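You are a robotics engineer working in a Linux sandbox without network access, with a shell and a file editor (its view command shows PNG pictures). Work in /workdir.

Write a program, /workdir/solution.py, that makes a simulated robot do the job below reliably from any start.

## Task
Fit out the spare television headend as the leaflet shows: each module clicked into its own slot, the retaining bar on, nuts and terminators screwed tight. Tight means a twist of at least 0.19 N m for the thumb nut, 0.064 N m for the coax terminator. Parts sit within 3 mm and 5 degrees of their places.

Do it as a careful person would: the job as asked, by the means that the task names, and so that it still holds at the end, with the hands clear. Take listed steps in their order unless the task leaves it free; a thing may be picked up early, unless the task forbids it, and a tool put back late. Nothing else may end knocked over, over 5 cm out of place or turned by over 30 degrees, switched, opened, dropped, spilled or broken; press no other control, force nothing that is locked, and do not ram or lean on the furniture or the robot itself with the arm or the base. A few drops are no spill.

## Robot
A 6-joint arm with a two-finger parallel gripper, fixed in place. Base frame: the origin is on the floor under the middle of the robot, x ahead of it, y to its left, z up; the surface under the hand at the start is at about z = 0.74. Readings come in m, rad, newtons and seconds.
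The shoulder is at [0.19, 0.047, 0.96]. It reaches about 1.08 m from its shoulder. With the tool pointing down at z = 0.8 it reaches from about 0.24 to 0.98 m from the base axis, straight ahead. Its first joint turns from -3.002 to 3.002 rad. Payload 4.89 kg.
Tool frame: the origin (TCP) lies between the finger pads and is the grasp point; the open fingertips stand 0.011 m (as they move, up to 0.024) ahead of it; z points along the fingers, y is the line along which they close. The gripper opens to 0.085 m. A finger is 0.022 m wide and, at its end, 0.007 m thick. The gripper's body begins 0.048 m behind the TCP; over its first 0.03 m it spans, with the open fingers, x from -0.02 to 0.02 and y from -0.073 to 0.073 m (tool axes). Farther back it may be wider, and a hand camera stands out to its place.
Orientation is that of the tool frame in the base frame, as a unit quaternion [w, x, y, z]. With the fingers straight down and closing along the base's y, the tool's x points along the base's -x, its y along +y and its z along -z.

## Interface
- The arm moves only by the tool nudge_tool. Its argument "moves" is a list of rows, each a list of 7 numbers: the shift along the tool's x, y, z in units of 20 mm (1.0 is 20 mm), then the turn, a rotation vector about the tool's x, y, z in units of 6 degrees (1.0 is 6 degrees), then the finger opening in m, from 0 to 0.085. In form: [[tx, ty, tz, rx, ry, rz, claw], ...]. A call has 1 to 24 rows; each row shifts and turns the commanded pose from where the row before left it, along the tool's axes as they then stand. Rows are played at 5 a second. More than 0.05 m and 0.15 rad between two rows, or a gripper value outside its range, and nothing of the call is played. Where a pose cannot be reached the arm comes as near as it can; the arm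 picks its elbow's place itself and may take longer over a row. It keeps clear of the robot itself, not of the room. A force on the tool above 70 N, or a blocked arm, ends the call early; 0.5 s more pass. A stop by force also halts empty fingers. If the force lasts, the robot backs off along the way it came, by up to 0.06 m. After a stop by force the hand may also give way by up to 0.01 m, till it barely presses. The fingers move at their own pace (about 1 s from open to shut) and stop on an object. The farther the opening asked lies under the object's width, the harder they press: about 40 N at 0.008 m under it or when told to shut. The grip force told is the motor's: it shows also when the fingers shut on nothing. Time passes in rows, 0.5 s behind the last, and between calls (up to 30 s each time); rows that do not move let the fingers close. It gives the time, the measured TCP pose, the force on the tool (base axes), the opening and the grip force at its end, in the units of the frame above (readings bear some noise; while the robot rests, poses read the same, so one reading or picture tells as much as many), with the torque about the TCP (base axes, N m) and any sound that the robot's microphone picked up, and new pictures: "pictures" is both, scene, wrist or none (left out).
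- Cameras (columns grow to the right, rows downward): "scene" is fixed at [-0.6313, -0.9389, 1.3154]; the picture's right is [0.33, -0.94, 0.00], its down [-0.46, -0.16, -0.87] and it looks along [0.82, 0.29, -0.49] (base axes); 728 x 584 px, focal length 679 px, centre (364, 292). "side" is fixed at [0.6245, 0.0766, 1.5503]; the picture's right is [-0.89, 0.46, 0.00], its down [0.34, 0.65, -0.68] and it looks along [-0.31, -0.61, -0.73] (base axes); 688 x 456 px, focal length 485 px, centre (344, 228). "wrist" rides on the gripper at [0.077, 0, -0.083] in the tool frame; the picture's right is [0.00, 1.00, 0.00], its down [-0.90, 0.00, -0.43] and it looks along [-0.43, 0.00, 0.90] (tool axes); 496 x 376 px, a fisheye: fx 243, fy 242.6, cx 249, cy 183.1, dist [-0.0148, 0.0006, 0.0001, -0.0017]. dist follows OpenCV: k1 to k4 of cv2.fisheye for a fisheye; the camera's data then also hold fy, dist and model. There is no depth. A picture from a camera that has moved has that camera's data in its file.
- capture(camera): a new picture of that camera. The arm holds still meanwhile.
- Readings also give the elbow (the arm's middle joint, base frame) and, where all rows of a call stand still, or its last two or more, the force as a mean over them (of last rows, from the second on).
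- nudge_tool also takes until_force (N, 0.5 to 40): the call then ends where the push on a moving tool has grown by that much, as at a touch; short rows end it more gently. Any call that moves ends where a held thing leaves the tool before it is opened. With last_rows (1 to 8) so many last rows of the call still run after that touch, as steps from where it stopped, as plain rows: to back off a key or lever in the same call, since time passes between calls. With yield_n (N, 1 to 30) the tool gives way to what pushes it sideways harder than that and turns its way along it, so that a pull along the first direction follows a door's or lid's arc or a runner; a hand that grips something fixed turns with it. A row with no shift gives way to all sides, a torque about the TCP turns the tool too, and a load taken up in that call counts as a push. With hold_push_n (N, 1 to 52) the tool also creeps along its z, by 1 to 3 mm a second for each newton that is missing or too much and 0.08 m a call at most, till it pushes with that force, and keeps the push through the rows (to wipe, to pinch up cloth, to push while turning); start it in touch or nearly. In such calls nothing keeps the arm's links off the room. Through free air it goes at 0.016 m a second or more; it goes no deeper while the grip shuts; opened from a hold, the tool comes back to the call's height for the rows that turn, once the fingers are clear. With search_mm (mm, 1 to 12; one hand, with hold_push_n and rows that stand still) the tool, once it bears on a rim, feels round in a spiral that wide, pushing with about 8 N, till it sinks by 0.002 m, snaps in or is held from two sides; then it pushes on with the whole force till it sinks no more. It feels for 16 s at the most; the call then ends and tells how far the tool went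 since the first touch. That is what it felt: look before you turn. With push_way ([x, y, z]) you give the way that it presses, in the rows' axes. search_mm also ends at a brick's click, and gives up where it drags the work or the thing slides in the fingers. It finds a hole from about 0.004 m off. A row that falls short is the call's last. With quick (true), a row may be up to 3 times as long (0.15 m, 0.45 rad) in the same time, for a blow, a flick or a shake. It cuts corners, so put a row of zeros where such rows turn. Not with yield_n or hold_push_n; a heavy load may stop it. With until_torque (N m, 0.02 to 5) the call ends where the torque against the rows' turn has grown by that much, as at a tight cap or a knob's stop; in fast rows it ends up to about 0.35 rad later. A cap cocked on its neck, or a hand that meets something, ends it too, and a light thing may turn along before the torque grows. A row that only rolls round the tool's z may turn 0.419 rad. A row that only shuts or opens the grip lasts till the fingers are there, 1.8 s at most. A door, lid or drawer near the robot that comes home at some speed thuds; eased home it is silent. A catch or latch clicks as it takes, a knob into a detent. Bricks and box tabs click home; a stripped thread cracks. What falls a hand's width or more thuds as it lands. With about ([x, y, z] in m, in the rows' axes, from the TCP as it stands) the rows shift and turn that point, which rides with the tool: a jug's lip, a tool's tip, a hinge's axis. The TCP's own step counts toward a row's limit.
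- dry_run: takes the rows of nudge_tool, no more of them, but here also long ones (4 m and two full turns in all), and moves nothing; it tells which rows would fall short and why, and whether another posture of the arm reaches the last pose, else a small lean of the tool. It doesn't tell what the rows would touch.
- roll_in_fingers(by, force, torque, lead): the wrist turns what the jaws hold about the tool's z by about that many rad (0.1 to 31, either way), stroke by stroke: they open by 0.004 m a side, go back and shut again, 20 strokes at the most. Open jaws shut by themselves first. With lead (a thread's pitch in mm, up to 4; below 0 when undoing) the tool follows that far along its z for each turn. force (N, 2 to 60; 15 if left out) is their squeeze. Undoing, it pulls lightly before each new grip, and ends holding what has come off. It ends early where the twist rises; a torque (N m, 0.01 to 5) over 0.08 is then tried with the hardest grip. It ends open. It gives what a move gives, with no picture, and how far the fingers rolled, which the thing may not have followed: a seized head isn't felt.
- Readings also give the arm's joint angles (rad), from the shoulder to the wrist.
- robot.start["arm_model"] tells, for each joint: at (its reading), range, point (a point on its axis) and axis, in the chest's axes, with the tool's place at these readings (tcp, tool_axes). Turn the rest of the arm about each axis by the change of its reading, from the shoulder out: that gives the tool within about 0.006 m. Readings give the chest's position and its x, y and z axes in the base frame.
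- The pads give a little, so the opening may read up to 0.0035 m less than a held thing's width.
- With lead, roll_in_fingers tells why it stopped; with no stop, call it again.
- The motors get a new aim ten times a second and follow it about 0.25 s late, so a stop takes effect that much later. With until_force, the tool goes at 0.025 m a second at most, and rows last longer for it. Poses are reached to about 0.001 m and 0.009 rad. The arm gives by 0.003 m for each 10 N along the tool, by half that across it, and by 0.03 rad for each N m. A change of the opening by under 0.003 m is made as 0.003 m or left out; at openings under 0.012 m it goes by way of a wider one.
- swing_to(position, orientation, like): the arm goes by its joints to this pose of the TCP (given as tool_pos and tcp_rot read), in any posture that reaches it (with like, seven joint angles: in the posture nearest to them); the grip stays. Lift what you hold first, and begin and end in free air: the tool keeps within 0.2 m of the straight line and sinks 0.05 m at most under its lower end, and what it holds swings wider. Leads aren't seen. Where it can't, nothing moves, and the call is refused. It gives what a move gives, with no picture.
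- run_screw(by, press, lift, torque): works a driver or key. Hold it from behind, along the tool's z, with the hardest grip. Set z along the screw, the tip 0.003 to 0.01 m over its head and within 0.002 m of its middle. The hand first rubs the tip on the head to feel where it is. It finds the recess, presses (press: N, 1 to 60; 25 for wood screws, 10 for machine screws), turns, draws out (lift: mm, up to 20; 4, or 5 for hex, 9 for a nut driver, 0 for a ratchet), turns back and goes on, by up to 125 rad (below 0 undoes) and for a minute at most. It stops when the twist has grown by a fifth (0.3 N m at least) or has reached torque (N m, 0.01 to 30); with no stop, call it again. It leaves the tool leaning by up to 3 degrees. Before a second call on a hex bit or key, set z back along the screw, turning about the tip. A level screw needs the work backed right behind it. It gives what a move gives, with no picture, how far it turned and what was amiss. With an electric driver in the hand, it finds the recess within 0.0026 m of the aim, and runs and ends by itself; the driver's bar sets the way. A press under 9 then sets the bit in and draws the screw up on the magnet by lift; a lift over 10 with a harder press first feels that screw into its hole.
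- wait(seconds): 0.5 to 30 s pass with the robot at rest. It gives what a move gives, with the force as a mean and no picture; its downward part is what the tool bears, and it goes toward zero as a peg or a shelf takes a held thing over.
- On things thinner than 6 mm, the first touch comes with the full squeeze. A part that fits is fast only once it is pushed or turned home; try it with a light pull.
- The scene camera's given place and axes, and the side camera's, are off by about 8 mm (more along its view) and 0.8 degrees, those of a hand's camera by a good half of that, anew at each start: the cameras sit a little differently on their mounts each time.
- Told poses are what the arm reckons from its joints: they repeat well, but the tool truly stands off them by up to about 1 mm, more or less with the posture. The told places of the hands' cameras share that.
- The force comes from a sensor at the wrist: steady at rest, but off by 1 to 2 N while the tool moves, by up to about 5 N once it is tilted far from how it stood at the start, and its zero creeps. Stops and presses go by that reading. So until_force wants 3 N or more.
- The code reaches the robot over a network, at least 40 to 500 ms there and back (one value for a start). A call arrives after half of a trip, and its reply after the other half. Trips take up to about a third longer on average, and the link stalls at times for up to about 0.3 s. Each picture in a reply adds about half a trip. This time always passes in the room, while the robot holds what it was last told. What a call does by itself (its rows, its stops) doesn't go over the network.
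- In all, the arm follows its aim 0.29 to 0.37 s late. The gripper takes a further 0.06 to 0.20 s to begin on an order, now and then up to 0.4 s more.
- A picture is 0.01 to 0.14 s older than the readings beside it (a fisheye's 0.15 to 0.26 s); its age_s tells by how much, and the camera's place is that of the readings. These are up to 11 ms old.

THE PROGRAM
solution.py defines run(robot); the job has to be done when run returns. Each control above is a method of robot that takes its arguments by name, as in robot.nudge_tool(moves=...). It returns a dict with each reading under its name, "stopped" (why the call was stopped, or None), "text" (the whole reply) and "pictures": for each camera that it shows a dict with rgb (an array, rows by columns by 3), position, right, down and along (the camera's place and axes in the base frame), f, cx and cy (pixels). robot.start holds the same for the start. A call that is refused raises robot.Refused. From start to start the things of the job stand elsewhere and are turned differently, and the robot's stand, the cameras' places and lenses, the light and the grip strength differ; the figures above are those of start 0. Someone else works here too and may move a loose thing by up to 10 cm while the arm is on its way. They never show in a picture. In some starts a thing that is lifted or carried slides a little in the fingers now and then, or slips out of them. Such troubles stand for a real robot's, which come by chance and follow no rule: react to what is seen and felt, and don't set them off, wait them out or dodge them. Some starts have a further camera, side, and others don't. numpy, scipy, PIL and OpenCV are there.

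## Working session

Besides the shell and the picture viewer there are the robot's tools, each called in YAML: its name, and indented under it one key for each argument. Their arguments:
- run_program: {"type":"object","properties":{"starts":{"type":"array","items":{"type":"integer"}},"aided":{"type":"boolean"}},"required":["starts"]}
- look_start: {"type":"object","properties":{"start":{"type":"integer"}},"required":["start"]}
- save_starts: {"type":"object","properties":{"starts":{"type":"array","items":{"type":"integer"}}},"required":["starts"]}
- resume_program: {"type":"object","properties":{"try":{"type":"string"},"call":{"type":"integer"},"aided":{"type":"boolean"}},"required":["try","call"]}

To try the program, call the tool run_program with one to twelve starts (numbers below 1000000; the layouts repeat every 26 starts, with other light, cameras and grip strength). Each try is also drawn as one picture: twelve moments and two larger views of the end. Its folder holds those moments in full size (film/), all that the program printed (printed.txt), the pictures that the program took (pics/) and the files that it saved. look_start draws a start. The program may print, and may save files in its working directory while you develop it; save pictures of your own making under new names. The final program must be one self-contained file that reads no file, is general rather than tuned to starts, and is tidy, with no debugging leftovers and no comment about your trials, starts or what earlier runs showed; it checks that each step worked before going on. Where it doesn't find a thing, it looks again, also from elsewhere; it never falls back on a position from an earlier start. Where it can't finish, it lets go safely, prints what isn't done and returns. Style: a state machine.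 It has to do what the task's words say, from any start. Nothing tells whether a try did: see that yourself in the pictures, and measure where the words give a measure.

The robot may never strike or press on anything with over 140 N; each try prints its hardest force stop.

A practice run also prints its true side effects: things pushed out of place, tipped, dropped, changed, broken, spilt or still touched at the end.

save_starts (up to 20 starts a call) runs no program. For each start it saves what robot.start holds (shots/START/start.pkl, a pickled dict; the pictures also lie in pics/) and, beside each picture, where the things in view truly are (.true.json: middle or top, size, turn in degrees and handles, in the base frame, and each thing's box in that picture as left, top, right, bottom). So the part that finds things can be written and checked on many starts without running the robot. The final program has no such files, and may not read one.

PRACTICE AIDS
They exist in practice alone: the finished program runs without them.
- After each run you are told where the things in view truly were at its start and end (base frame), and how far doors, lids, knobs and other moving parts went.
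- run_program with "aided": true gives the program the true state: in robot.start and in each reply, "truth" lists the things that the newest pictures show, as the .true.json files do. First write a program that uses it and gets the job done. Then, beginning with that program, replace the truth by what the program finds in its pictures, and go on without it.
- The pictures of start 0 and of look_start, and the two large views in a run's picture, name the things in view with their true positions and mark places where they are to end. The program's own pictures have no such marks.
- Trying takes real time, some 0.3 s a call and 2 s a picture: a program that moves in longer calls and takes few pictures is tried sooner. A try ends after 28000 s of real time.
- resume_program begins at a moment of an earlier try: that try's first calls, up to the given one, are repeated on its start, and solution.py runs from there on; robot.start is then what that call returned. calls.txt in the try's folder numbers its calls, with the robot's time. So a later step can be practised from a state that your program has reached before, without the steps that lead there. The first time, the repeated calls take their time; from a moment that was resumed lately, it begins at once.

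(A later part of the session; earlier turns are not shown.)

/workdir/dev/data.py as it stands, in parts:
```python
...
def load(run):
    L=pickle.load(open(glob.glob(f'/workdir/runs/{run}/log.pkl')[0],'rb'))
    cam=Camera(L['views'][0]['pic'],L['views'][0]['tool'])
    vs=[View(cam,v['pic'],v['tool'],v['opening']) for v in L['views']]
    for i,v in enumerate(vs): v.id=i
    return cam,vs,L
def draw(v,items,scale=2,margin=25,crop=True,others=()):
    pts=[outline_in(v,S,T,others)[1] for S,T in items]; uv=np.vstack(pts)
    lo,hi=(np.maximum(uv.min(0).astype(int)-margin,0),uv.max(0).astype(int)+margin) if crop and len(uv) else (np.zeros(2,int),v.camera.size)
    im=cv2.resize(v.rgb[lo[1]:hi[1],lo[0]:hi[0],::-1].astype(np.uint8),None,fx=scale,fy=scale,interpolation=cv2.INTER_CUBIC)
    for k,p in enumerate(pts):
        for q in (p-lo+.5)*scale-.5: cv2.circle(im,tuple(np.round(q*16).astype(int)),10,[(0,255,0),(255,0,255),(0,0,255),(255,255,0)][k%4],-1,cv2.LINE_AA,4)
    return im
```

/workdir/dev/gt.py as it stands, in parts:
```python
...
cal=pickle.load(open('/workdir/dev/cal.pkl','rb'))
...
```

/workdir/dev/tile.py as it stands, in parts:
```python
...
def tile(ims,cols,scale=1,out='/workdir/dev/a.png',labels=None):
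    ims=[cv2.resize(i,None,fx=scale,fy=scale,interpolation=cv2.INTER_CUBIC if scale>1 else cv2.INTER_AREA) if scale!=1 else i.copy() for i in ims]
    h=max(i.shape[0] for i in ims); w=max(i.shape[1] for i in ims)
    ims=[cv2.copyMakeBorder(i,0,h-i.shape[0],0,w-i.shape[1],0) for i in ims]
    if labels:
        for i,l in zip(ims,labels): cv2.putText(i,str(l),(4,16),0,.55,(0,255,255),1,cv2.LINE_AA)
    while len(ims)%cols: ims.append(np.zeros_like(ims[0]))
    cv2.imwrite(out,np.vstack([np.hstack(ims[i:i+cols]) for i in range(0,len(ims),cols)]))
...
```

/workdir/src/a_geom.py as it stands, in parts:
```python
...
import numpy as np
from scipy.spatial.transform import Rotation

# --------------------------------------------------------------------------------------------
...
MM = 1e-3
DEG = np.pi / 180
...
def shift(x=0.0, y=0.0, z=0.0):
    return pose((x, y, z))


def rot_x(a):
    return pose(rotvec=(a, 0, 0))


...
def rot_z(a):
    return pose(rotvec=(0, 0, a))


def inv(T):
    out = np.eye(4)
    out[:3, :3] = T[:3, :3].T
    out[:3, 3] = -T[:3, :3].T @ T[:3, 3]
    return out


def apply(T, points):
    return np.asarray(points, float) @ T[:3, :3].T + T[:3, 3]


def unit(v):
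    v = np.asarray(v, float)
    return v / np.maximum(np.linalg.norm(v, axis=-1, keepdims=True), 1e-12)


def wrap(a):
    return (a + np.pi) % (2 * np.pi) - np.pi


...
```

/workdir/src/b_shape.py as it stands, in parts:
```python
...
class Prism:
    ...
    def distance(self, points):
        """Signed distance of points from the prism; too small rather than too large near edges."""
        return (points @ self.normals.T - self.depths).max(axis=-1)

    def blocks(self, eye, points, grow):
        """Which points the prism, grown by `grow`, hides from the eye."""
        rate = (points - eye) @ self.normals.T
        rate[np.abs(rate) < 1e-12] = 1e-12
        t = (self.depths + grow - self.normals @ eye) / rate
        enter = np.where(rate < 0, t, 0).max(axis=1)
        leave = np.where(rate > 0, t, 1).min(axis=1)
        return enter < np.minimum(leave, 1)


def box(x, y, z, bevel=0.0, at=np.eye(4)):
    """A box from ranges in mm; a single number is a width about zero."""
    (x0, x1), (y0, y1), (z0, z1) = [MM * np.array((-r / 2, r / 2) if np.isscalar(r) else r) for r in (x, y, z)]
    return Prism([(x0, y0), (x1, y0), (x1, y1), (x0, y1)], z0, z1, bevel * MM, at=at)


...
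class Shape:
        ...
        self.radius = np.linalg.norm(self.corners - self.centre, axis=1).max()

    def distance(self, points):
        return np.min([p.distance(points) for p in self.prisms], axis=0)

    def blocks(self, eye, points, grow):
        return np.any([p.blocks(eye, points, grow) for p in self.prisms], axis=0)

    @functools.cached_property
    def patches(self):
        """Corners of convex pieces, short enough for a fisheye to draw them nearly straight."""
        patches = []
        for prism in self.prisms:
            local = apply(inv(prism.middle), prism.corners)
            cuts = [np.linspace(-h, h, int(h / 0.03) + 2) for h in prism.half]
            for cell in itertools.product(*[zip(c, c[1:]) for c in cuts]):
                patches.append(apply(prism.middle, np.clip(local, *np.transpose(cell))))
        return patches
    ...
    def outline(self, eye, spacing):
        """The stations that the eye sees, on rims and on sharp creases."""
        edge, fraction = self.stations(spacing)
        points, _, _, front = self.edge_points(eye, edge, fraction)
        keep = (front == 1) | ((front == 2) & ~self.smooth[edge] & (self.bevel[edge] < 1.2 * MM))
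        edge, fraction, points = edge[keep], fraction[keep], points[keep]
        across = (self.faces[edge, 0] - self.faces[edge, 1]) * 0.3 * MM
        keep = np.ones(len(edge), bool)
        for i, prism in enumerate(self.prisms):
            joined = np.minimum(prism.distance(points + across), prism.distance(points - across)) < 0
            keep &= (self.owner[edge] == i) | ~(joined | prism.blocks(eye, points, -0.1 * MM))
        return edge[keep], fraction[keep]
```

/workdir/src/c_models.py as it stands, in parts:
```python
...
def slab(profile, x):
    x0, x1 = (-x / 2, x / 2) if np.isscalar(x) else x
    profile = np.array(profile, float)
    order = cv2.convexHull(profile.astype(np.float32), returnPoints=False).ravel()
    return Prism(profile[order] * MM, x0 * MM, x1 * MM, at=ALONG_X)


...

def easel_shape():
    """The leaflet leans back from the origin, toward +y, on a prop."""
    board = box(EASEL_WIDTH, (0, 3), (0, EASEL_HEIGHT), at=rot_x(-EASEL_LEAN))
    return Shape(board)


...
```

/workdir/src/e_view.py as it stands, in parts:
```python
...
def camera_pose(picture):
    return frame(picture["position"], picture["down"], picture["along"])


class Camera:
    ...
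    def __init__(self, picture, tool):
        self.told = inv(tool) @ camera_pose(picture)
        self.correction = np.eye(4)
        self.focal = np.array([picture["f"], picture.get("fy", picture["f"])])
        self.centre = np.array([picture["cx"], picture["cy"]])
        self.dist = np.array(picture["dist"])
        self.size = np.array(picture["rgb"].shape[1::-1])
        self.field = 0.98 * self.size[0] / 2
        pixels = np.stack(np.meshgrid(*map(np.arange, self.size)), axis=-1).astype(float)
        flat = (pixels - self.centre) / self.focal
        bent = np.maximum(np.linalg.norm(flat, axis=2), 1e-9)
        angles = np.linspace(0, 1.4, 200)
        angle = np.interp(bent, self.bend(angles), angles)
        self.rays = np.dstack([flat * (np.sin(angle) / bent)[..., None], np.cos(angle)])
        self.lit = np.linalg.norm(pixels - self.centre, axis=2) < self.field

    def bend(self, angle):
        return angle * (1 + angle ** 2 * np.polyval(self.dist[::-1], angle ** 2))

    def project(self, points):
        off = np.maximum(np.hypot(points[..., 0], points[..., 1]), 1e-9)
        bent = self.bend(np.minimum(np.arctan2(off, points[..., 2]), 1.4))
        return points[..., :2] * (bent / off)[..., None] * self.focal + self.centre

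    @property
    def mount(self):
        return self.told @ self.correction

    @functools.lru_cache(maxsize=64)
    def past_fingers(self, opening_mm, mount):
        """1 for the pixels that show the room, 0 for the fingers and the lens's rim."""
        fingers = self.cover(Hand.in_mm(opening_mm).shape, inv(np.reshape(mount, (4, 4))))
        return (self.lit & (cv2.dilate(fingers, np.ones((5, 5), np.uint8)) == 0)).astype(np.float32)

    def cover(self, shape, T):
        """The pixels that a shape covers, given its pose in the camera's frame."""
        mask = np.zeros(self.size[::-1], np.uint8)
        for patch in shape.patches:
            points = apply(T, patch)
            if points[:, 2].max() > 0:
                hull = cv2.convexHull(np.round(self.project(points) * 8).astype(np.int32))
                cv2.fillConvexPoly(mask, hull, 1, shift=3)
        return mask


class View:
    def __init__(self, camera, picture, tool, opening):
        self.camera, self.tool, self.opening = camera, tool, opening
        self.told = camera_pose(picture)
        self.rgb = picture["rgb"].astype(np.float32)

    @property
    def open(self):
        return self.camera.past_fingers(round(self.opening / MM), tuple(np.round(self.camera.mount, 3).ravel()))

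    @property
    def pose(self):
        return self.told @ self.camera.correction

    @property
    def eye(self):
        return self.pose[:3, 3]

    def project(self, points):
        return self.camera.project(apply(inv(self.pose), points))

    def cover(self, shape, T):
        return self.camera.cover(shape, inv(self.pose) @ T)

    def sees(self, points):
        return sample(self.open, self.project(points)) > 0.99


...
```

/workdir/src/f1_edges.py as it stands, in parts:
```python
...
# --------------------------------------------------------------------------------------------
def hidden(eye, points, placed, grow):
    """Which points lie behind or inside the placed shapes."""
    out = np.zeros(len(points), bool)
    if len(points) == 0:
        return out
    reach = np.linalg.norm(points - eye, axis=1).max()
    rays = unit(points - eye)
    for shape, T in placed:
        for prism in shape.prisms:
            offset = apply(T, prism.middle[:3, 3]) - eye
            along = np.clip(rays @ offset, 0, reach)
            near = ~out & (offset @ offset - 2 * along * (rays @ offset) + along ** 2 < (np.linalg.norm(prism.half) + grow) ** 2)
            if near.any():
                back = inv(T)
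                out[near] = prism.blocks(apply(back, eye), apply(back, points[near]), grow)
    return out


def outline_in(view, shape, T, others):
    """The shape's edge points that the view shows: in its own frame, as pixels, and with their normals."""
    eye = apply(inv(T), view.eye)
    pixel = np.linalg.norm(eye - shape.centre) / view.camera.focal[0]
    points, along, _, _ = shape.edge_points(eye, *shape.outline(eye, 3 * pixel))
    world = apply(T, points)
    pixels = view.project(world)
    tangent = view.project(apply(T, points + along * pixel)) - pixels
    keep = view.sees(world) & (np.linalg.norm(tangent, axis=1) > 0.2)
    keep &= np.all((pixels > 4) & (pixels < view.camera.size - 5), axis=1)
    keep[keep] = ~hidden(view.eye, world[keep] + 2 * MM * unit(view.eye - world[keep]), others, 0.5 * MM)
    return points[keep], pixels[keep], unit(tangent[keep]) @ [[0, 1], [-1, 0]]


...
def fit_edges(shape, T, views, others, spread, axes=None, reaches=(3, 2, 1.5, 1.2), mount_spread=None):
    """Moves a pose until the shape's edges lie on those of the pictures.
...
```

View /workdir/dev/a.png

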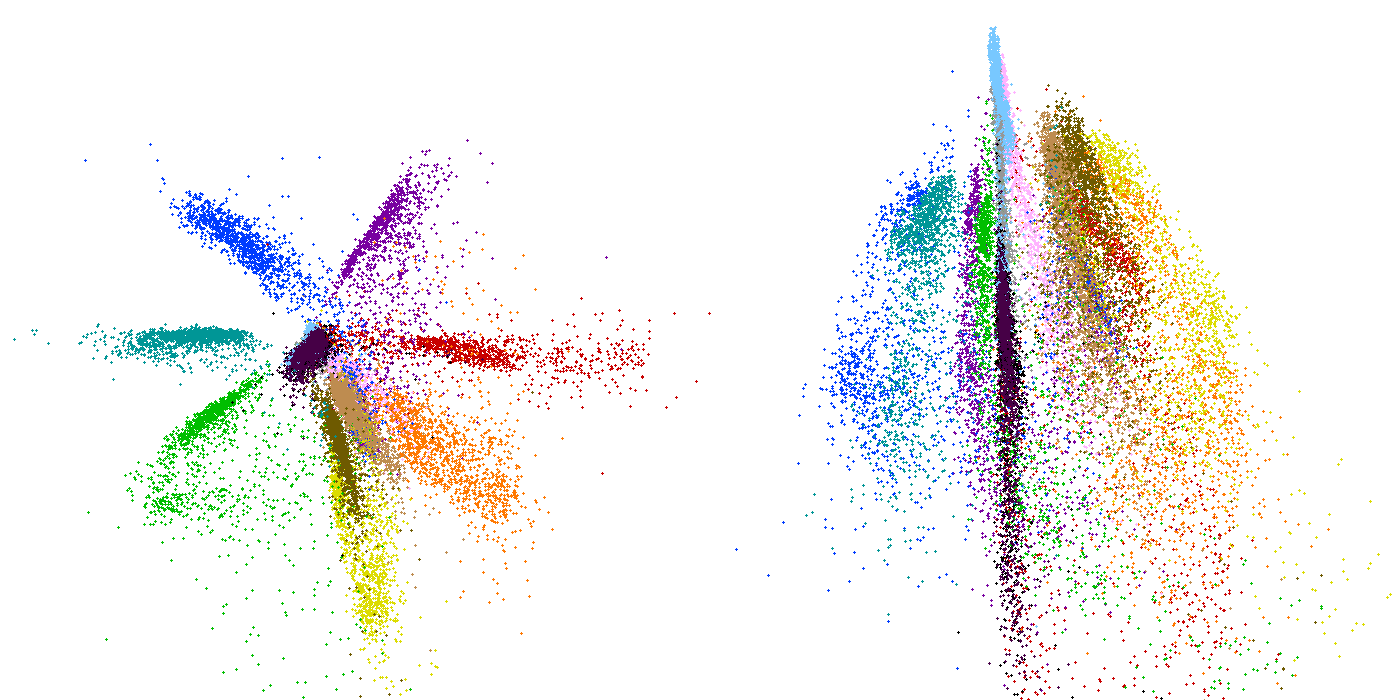

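```bash
cd /workdir/dev; cat > easel.py <<'EOF'
from gt import *
cam,vs,L=load('011_start0'); CH,cam.correction=cal[0]
def ray(v,u): return v.pose[:3,:3]@cam.rays[u[1],u[0]]
def hit(v,u,z=.74): r=ray(v,u); return v.eye+r*(z-v.eye[2])/r[2]
A=hit(vs[5],(197,142)); A2=hit(vs[6],(104,250)); B=hit(vs[6],(252,85)); print(A,A2,B,np.linalg.norm(B-A))
j=json.load(open('/workdir/start0/pics/000_scene.json')); C=camera_pose(j)
E=shift(*(A+B)/2)@rot_z(np.arctan2(*(B-A)[1::-1])); w=np.linalg.norm(B-A)/2
for u,x in(((521,97),-w),((695,151),w),((592,323),w),((677,300),w)):
    M=inv(E)@C; r=M[:3,:3]@np.array([(u[0]-j['cx'])/j['f'],(u[1]-j['cy'])/j['f'],1]); print(M[:3,3]+r*(x-M[0,3])/r[0])
best=[]
for W in(410,415,420,425):
  for H in(280,290,297,305,315):
    for lean in(20,24,28,32,36):
        S=Shape(box(W,(0,1),(0,H),at=rot_x(-lean*DEG)))
        T,s=fit_edges(S,E,[vs[i] for i in(0,4,5,6,7,9)],[],(5,5,.01,.01,.01,2),reaches=(4,2,1.5)); best.append((s,W,H,lean))
print(sorted(best)[::-1][:8]); s,W,H,lean=max(best)
S=Shape(box(W,(0,1),(0,H),at=rot_x(-lean*DEG))); T,s=fit_edges(S,E,[vs[i] for i in(0,4,5,6,7,9)],[],(5,5,.01,.01,.01,2),reaches=(4,2,1.5))
tile([draw(vs[i],[(S,T)],1,crop=False) for i in(0,4,5,6,7,12)],3)
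EOF
OMP_NUM_THREADS=1 python3 easel.py
```

```text
[ 0.656 -0.678  0.74 ] [ 0.654 -0.675  0.74 ] [ 0.363 -0.978  0.74 ] 0.41865781042837286
[-0.209  0.147  0.258]
[0.209 0.145 0.266]
[ 0.209 -0.001  0.003]
[ 0.209  0.191 -0.003]
[(np.float32(0.7833876), 420, 290, 28), (np.float32(0.7797428), 420, 315, 28), (np.float32(0.77922076), 420, 305, 28), (np.float32(0.77922076), 420, 297, 28), (np.float32(0.7716568), 410, 297, 28), (np.float32(0.771331), 410, 315, 28), (np.float32(0.769858), 410, 305, 28), (np.float32(0.7654814), 410, 290, 28)]
```

View /workdir/dev/a.png

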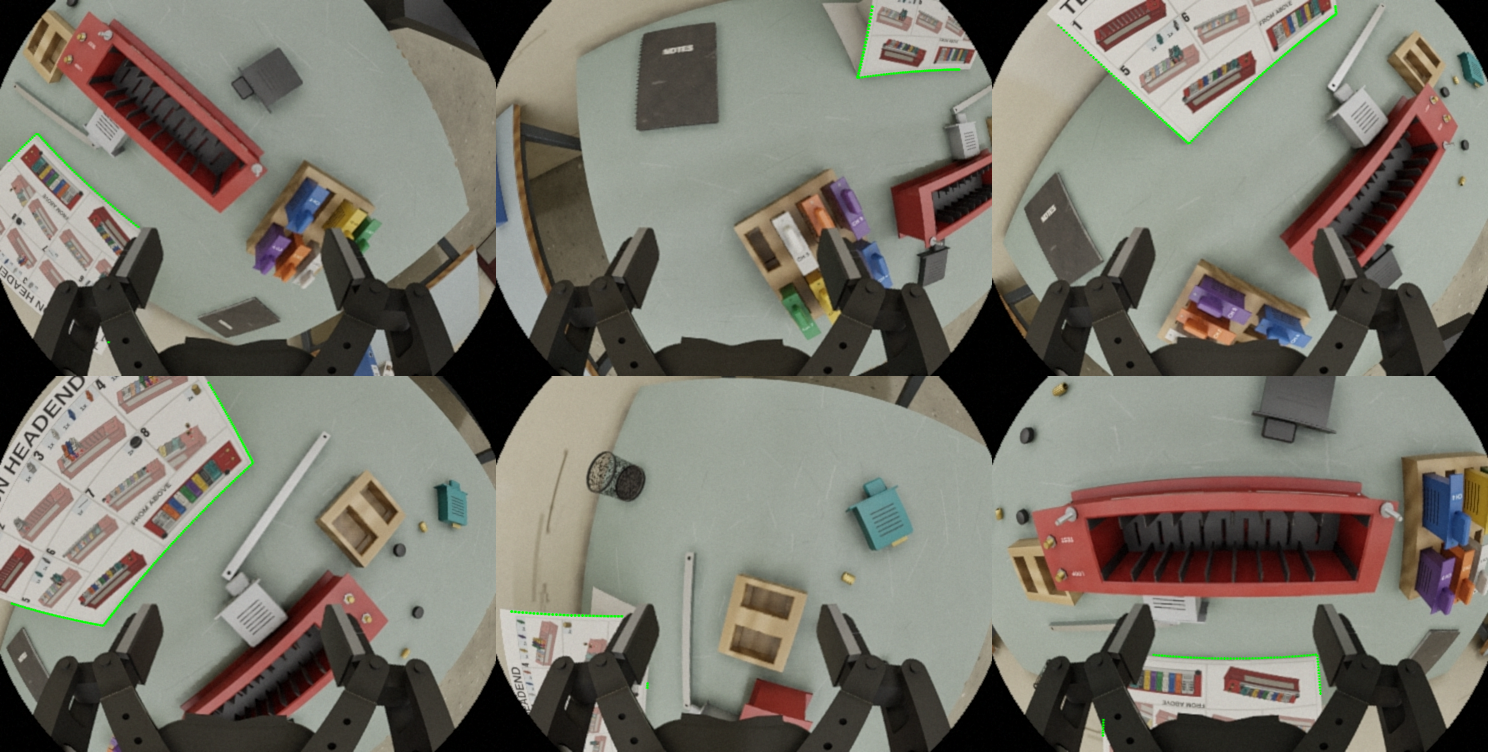

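```bash
cd /workdir/src; python3 - <<'EOF'
import re
s=open('a_geom.py').read()
s=s.replace("from scipy.spatial.transform import Rotation\n","from scipy.spatial import ConvexHull\nfrom scipy.spatial.transform import Rotation\n")
s=s.replace('''def wrap(a):''','''def ramp(x, zero, one):
    return np.clip((x - zero) / (one - zero), 0, 1)


def wrap(a):''')
open('a_geom.py','w').write(s)

s=open('b_shape.py').read()
old=s[s.index("    def blocks(self, eye, points, grow):\n        \"\"\"Which"):s.index("def box(")]
new='''    def entry(self, eye, points, grow):
        """The share of the way from the eye to each point that is free of the prism, grown by `grow`."""
        rate = (points - eye) @ self.normals.T
        rate[np.abs(rate) < 1e-12] = 1e-12
        t = (self.depths + grow - self.normals @ eye) / rate
        enter = np.where(rate < 0, t, 0).max(axis=1)
        return np.where(enter < np.where(rate > 0, t, 1).min(axis=1), np.minimum(enter, 1), 1)


'''
s=s.replace(old,new)
old=s[s.index("    def blocks(self, eye, points, grow):\n        return np.any"):s.index("    @functools.cached_property\n    def patches")]
new='''    def facets(self, count):
        """Points spread evenly over the surface, and their normals, each as long as its share of the area."""
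        hulls = [ConvexHull(prism.corners) for prism in self.prisms]
        a, b, c = np.vstack([hull.points[hull.simplices] for hull in hulls]).transpose(1, 0, 2)
        normals = np.vstack([hull.equations[:, :3] for hull in hulls])
        area = np.cumsum(np.linalg.norm(np.cross(b - a, c - a), axis=1) / 2)
        i = np.searchsorted(area, (np.arange(count) + 0.5) / count * area[-1])
        uv = (0.3 + np.arange(count)[:, None] * (0.754878, 0.569840)) % 1
        uv = np.where(uv.sum(axis=1, keepdims=True) > 1, 1 - uv, uv)
        points = a[i] + uv[:, :1] * (b - a)[i] + uv[:, 1:] * (c - a)[i]
        outside = self.distance(points + 0.1 * MM * normals[i]) > 0
        return points[outside], normals[i][outside] * area[-1] / count

'''
s=s.replace(old,new)
s=s.replace("prism.blocks(eye, points, -0.1 * MM))","(prism.entry(eye, points, -0.1 * MM) < 1))")
open('b_shape.py','w').write(s)

s=open('c_models.py').read()
s=s[:s.index("def easel_shape")]+'''def easel_shape():
    """The leaflet leans back from the origin, toward +y, on a prop."""
    return Shape(slab([(0, 0), (190, 0), (139.5, 262)], 420))
'''
open('c_models.py','w').write(s)

s=open('f1_edges.py').read()
old=s[s.index("def hidden("):s.index("def outline_in")]
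new='''def sight(eye, points, placed, grow):
    """The share of the way from the eye to each point that is free of the placed shapes."""
    share = np.ones(len(points))
    rays = unit(points - eye)
    for shape, T in placed:
        back = inv(T)
        for prism in shape.prisms:
            offset = apply(T, prism.middle[:3, 3]) - eye
            along = np.maximum(rays @ offset, 0)
            near = offset @ offset - along ** 2 < (np.linalg.norm(prism.half) + grow) ** 2
            if near.any():
                share[near] = np.minimum(share[near], prism.entry(apply(back, eye), apply(back, points[near]), grow))
    return share


'''
s=s.replace(old,new)
s=s.replace("~hidden(view.eye, world[keep] + 2 * MM * unit(view.eye - world[keep]), others, 0.5 * MM)","sight(view.eye, world[keep] + 2 * MM * unit(view.eye - world[keep]), others, 0.5 * MM) == 1")
open('f1_edges.py','w').write(s)

s=open('e_view.py').read()
s=s.replace('''        self.correction = np.eye(4)
''','''        self.correction = np.eye(4)
        self.table_tone = None
''')
s=s.replace('''    def cover(self, shape, T):
        """The pixels that a shape covers''','''    def balance(self, views):
        """Takes the commonest colour in the views for the table's, against which all others are judged."""
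        tones = np.vstack([view.tones[(view.open > 0) & (self.rays @ view.pose[2, :3] < -0.6)][::7] for view in views])
        counts, a, b = np.histogram2d(tones[:, 1], tones[:, 2], 120, [(-0.45, 0.45)] * 2)
        i, j = np.unravel_index(cv2.GaussianBlur(counts, (0, 0), 1).argmax(), counts.shape)
        self.table_tone = np.median(tones[np.hypot(tones[:, 1] - a[i:i + 2].mean(), tones[:, 2] - b[j:j + 2].mean()) < 0.025], axis=0)

    def cover(self, shape, T):
        """The pixels that a shape covers''')
s=s.replace('''class View:
''','''NEUTRAL = np.array([0.055, 0.047])  # the chroma of grey, less the table's
HUES = dict(  # hue and its tolerance in degrees, and the saturation from which it counts
    red=(-3, 12, 0.35), orange=(-38, 12, 0.42), wood=(-58, 11, 0.17), brass=(-77, 9, 0.22), yellow=(-78, 12, 0.52),
    green=(-138, 18, 0.25), teal=(180, 14, 0.25), blue=(130, 20, 0.25), purple=(52, 22, 0.22))


class View:
''')
s=s.replace('''    def project(self, points):
        return self.camera.project(apply(inv(self.pose), points))
''','''    @property
    def tones(self):
        """Brightness and two chromas, as logarithms."""
        return cv2.transform(np.log(self.rgb + 6), np.array([[1 / 3, 1 / 3, 1 / 3], [1, -1, 0], [0, -1, 1]]))

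    def shows(self, colour):
        """How well each pixel fits a colour, from 0 to 1."""
        bright, a, b = cv2.split(cv2.GaussianBlur(self.tones, (0, 0), 0.6) - self.camera.table_tone)
        tinge = np.hypot(a, b)
        if np.mean(tinge < 0.02) > 0.05:
            bright -= np.median(bright[tinge < 0.02])
        a, b = a - NEUTRAL[0], b - NEUTRAL[1]
        saturation = np.hypot(a, b)
        if colour in HUES:
            hue, tolerance, least = HUES[colour]
            off = np.abs(wrap(np.arctan2(b, a) - hue * DEG)) / DEG
            return ramp(saturation, 0.75 * least, 1.25 * least) * ramp(off, 1.5 * tolerance, 0.75 * tolerance)
        grey = ramp(tinge - saturation, -0.02, 0.02)
        if colour == "table":
            return (1 - grey) * ramp(tinge, 0.08, 0.05) * ramp(bright, -0.9, -0.6) * ramp(bright, 0.25, 0.15)
        if colour == "light":
            return np.maximum(grey, ramp(bright, 0.15, 0.25)) * ramp(saturation, 0.16, 0.08) * ramp(bright, -0.7, -0.25)
        return np.maximum(grey, ramp(bright, -0.6, -0.9)) * ramp(saturation, 0.25, 0.12) * ramp(bright, -0.2, -0.45)

    def project(self, points):
        return self.camera.project(apply(inv(self.pose), points))
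''')
open('e_view.py','w').write(s)
EOF
cd ../dev; cat > t_col.py <<'EOF'
from gt import *
ims=[]
for s,i in((7,6),(22,9),(1,12)):
    cam,vs,L=load(f'011_start{s}'); CH,cam.correction=cal[s]; cam.balance(vs[:1]); a=cam.table_tone; cam.balance(vs[:11]); print(a,cam.table_tone)
    v=vs[i]; ims.append(v.rgb[...,::-1].astype(np.uint8))
    t=time.time(); ims.append((np.dstack([v.shows('dark'),v.shows('table')*.5,v.shows('light')])*255).astype(np.uint8)); print(time.time()-t)
    ims.append((np.dstack([v.shows('wood'),v.shows('brass'),v.shows('red')])*255).astype(np.uint8))
tile(ims,3)
EOF
OMP_NUM_THREADS=1 python3 t_col.py
```

```text
[ 4.763 -0.017 -0.154] [ 4.745 -0.017 -0.155]
0.06561636924743652
[ 4.864 -0.057 -0.129] [ 4.848 -0.056 -0.132]
0.0505976676940918
[ 4.98  -0.062 -0.086] [ 4.976 -0.061 -0.088]
0.037880897521972656
```

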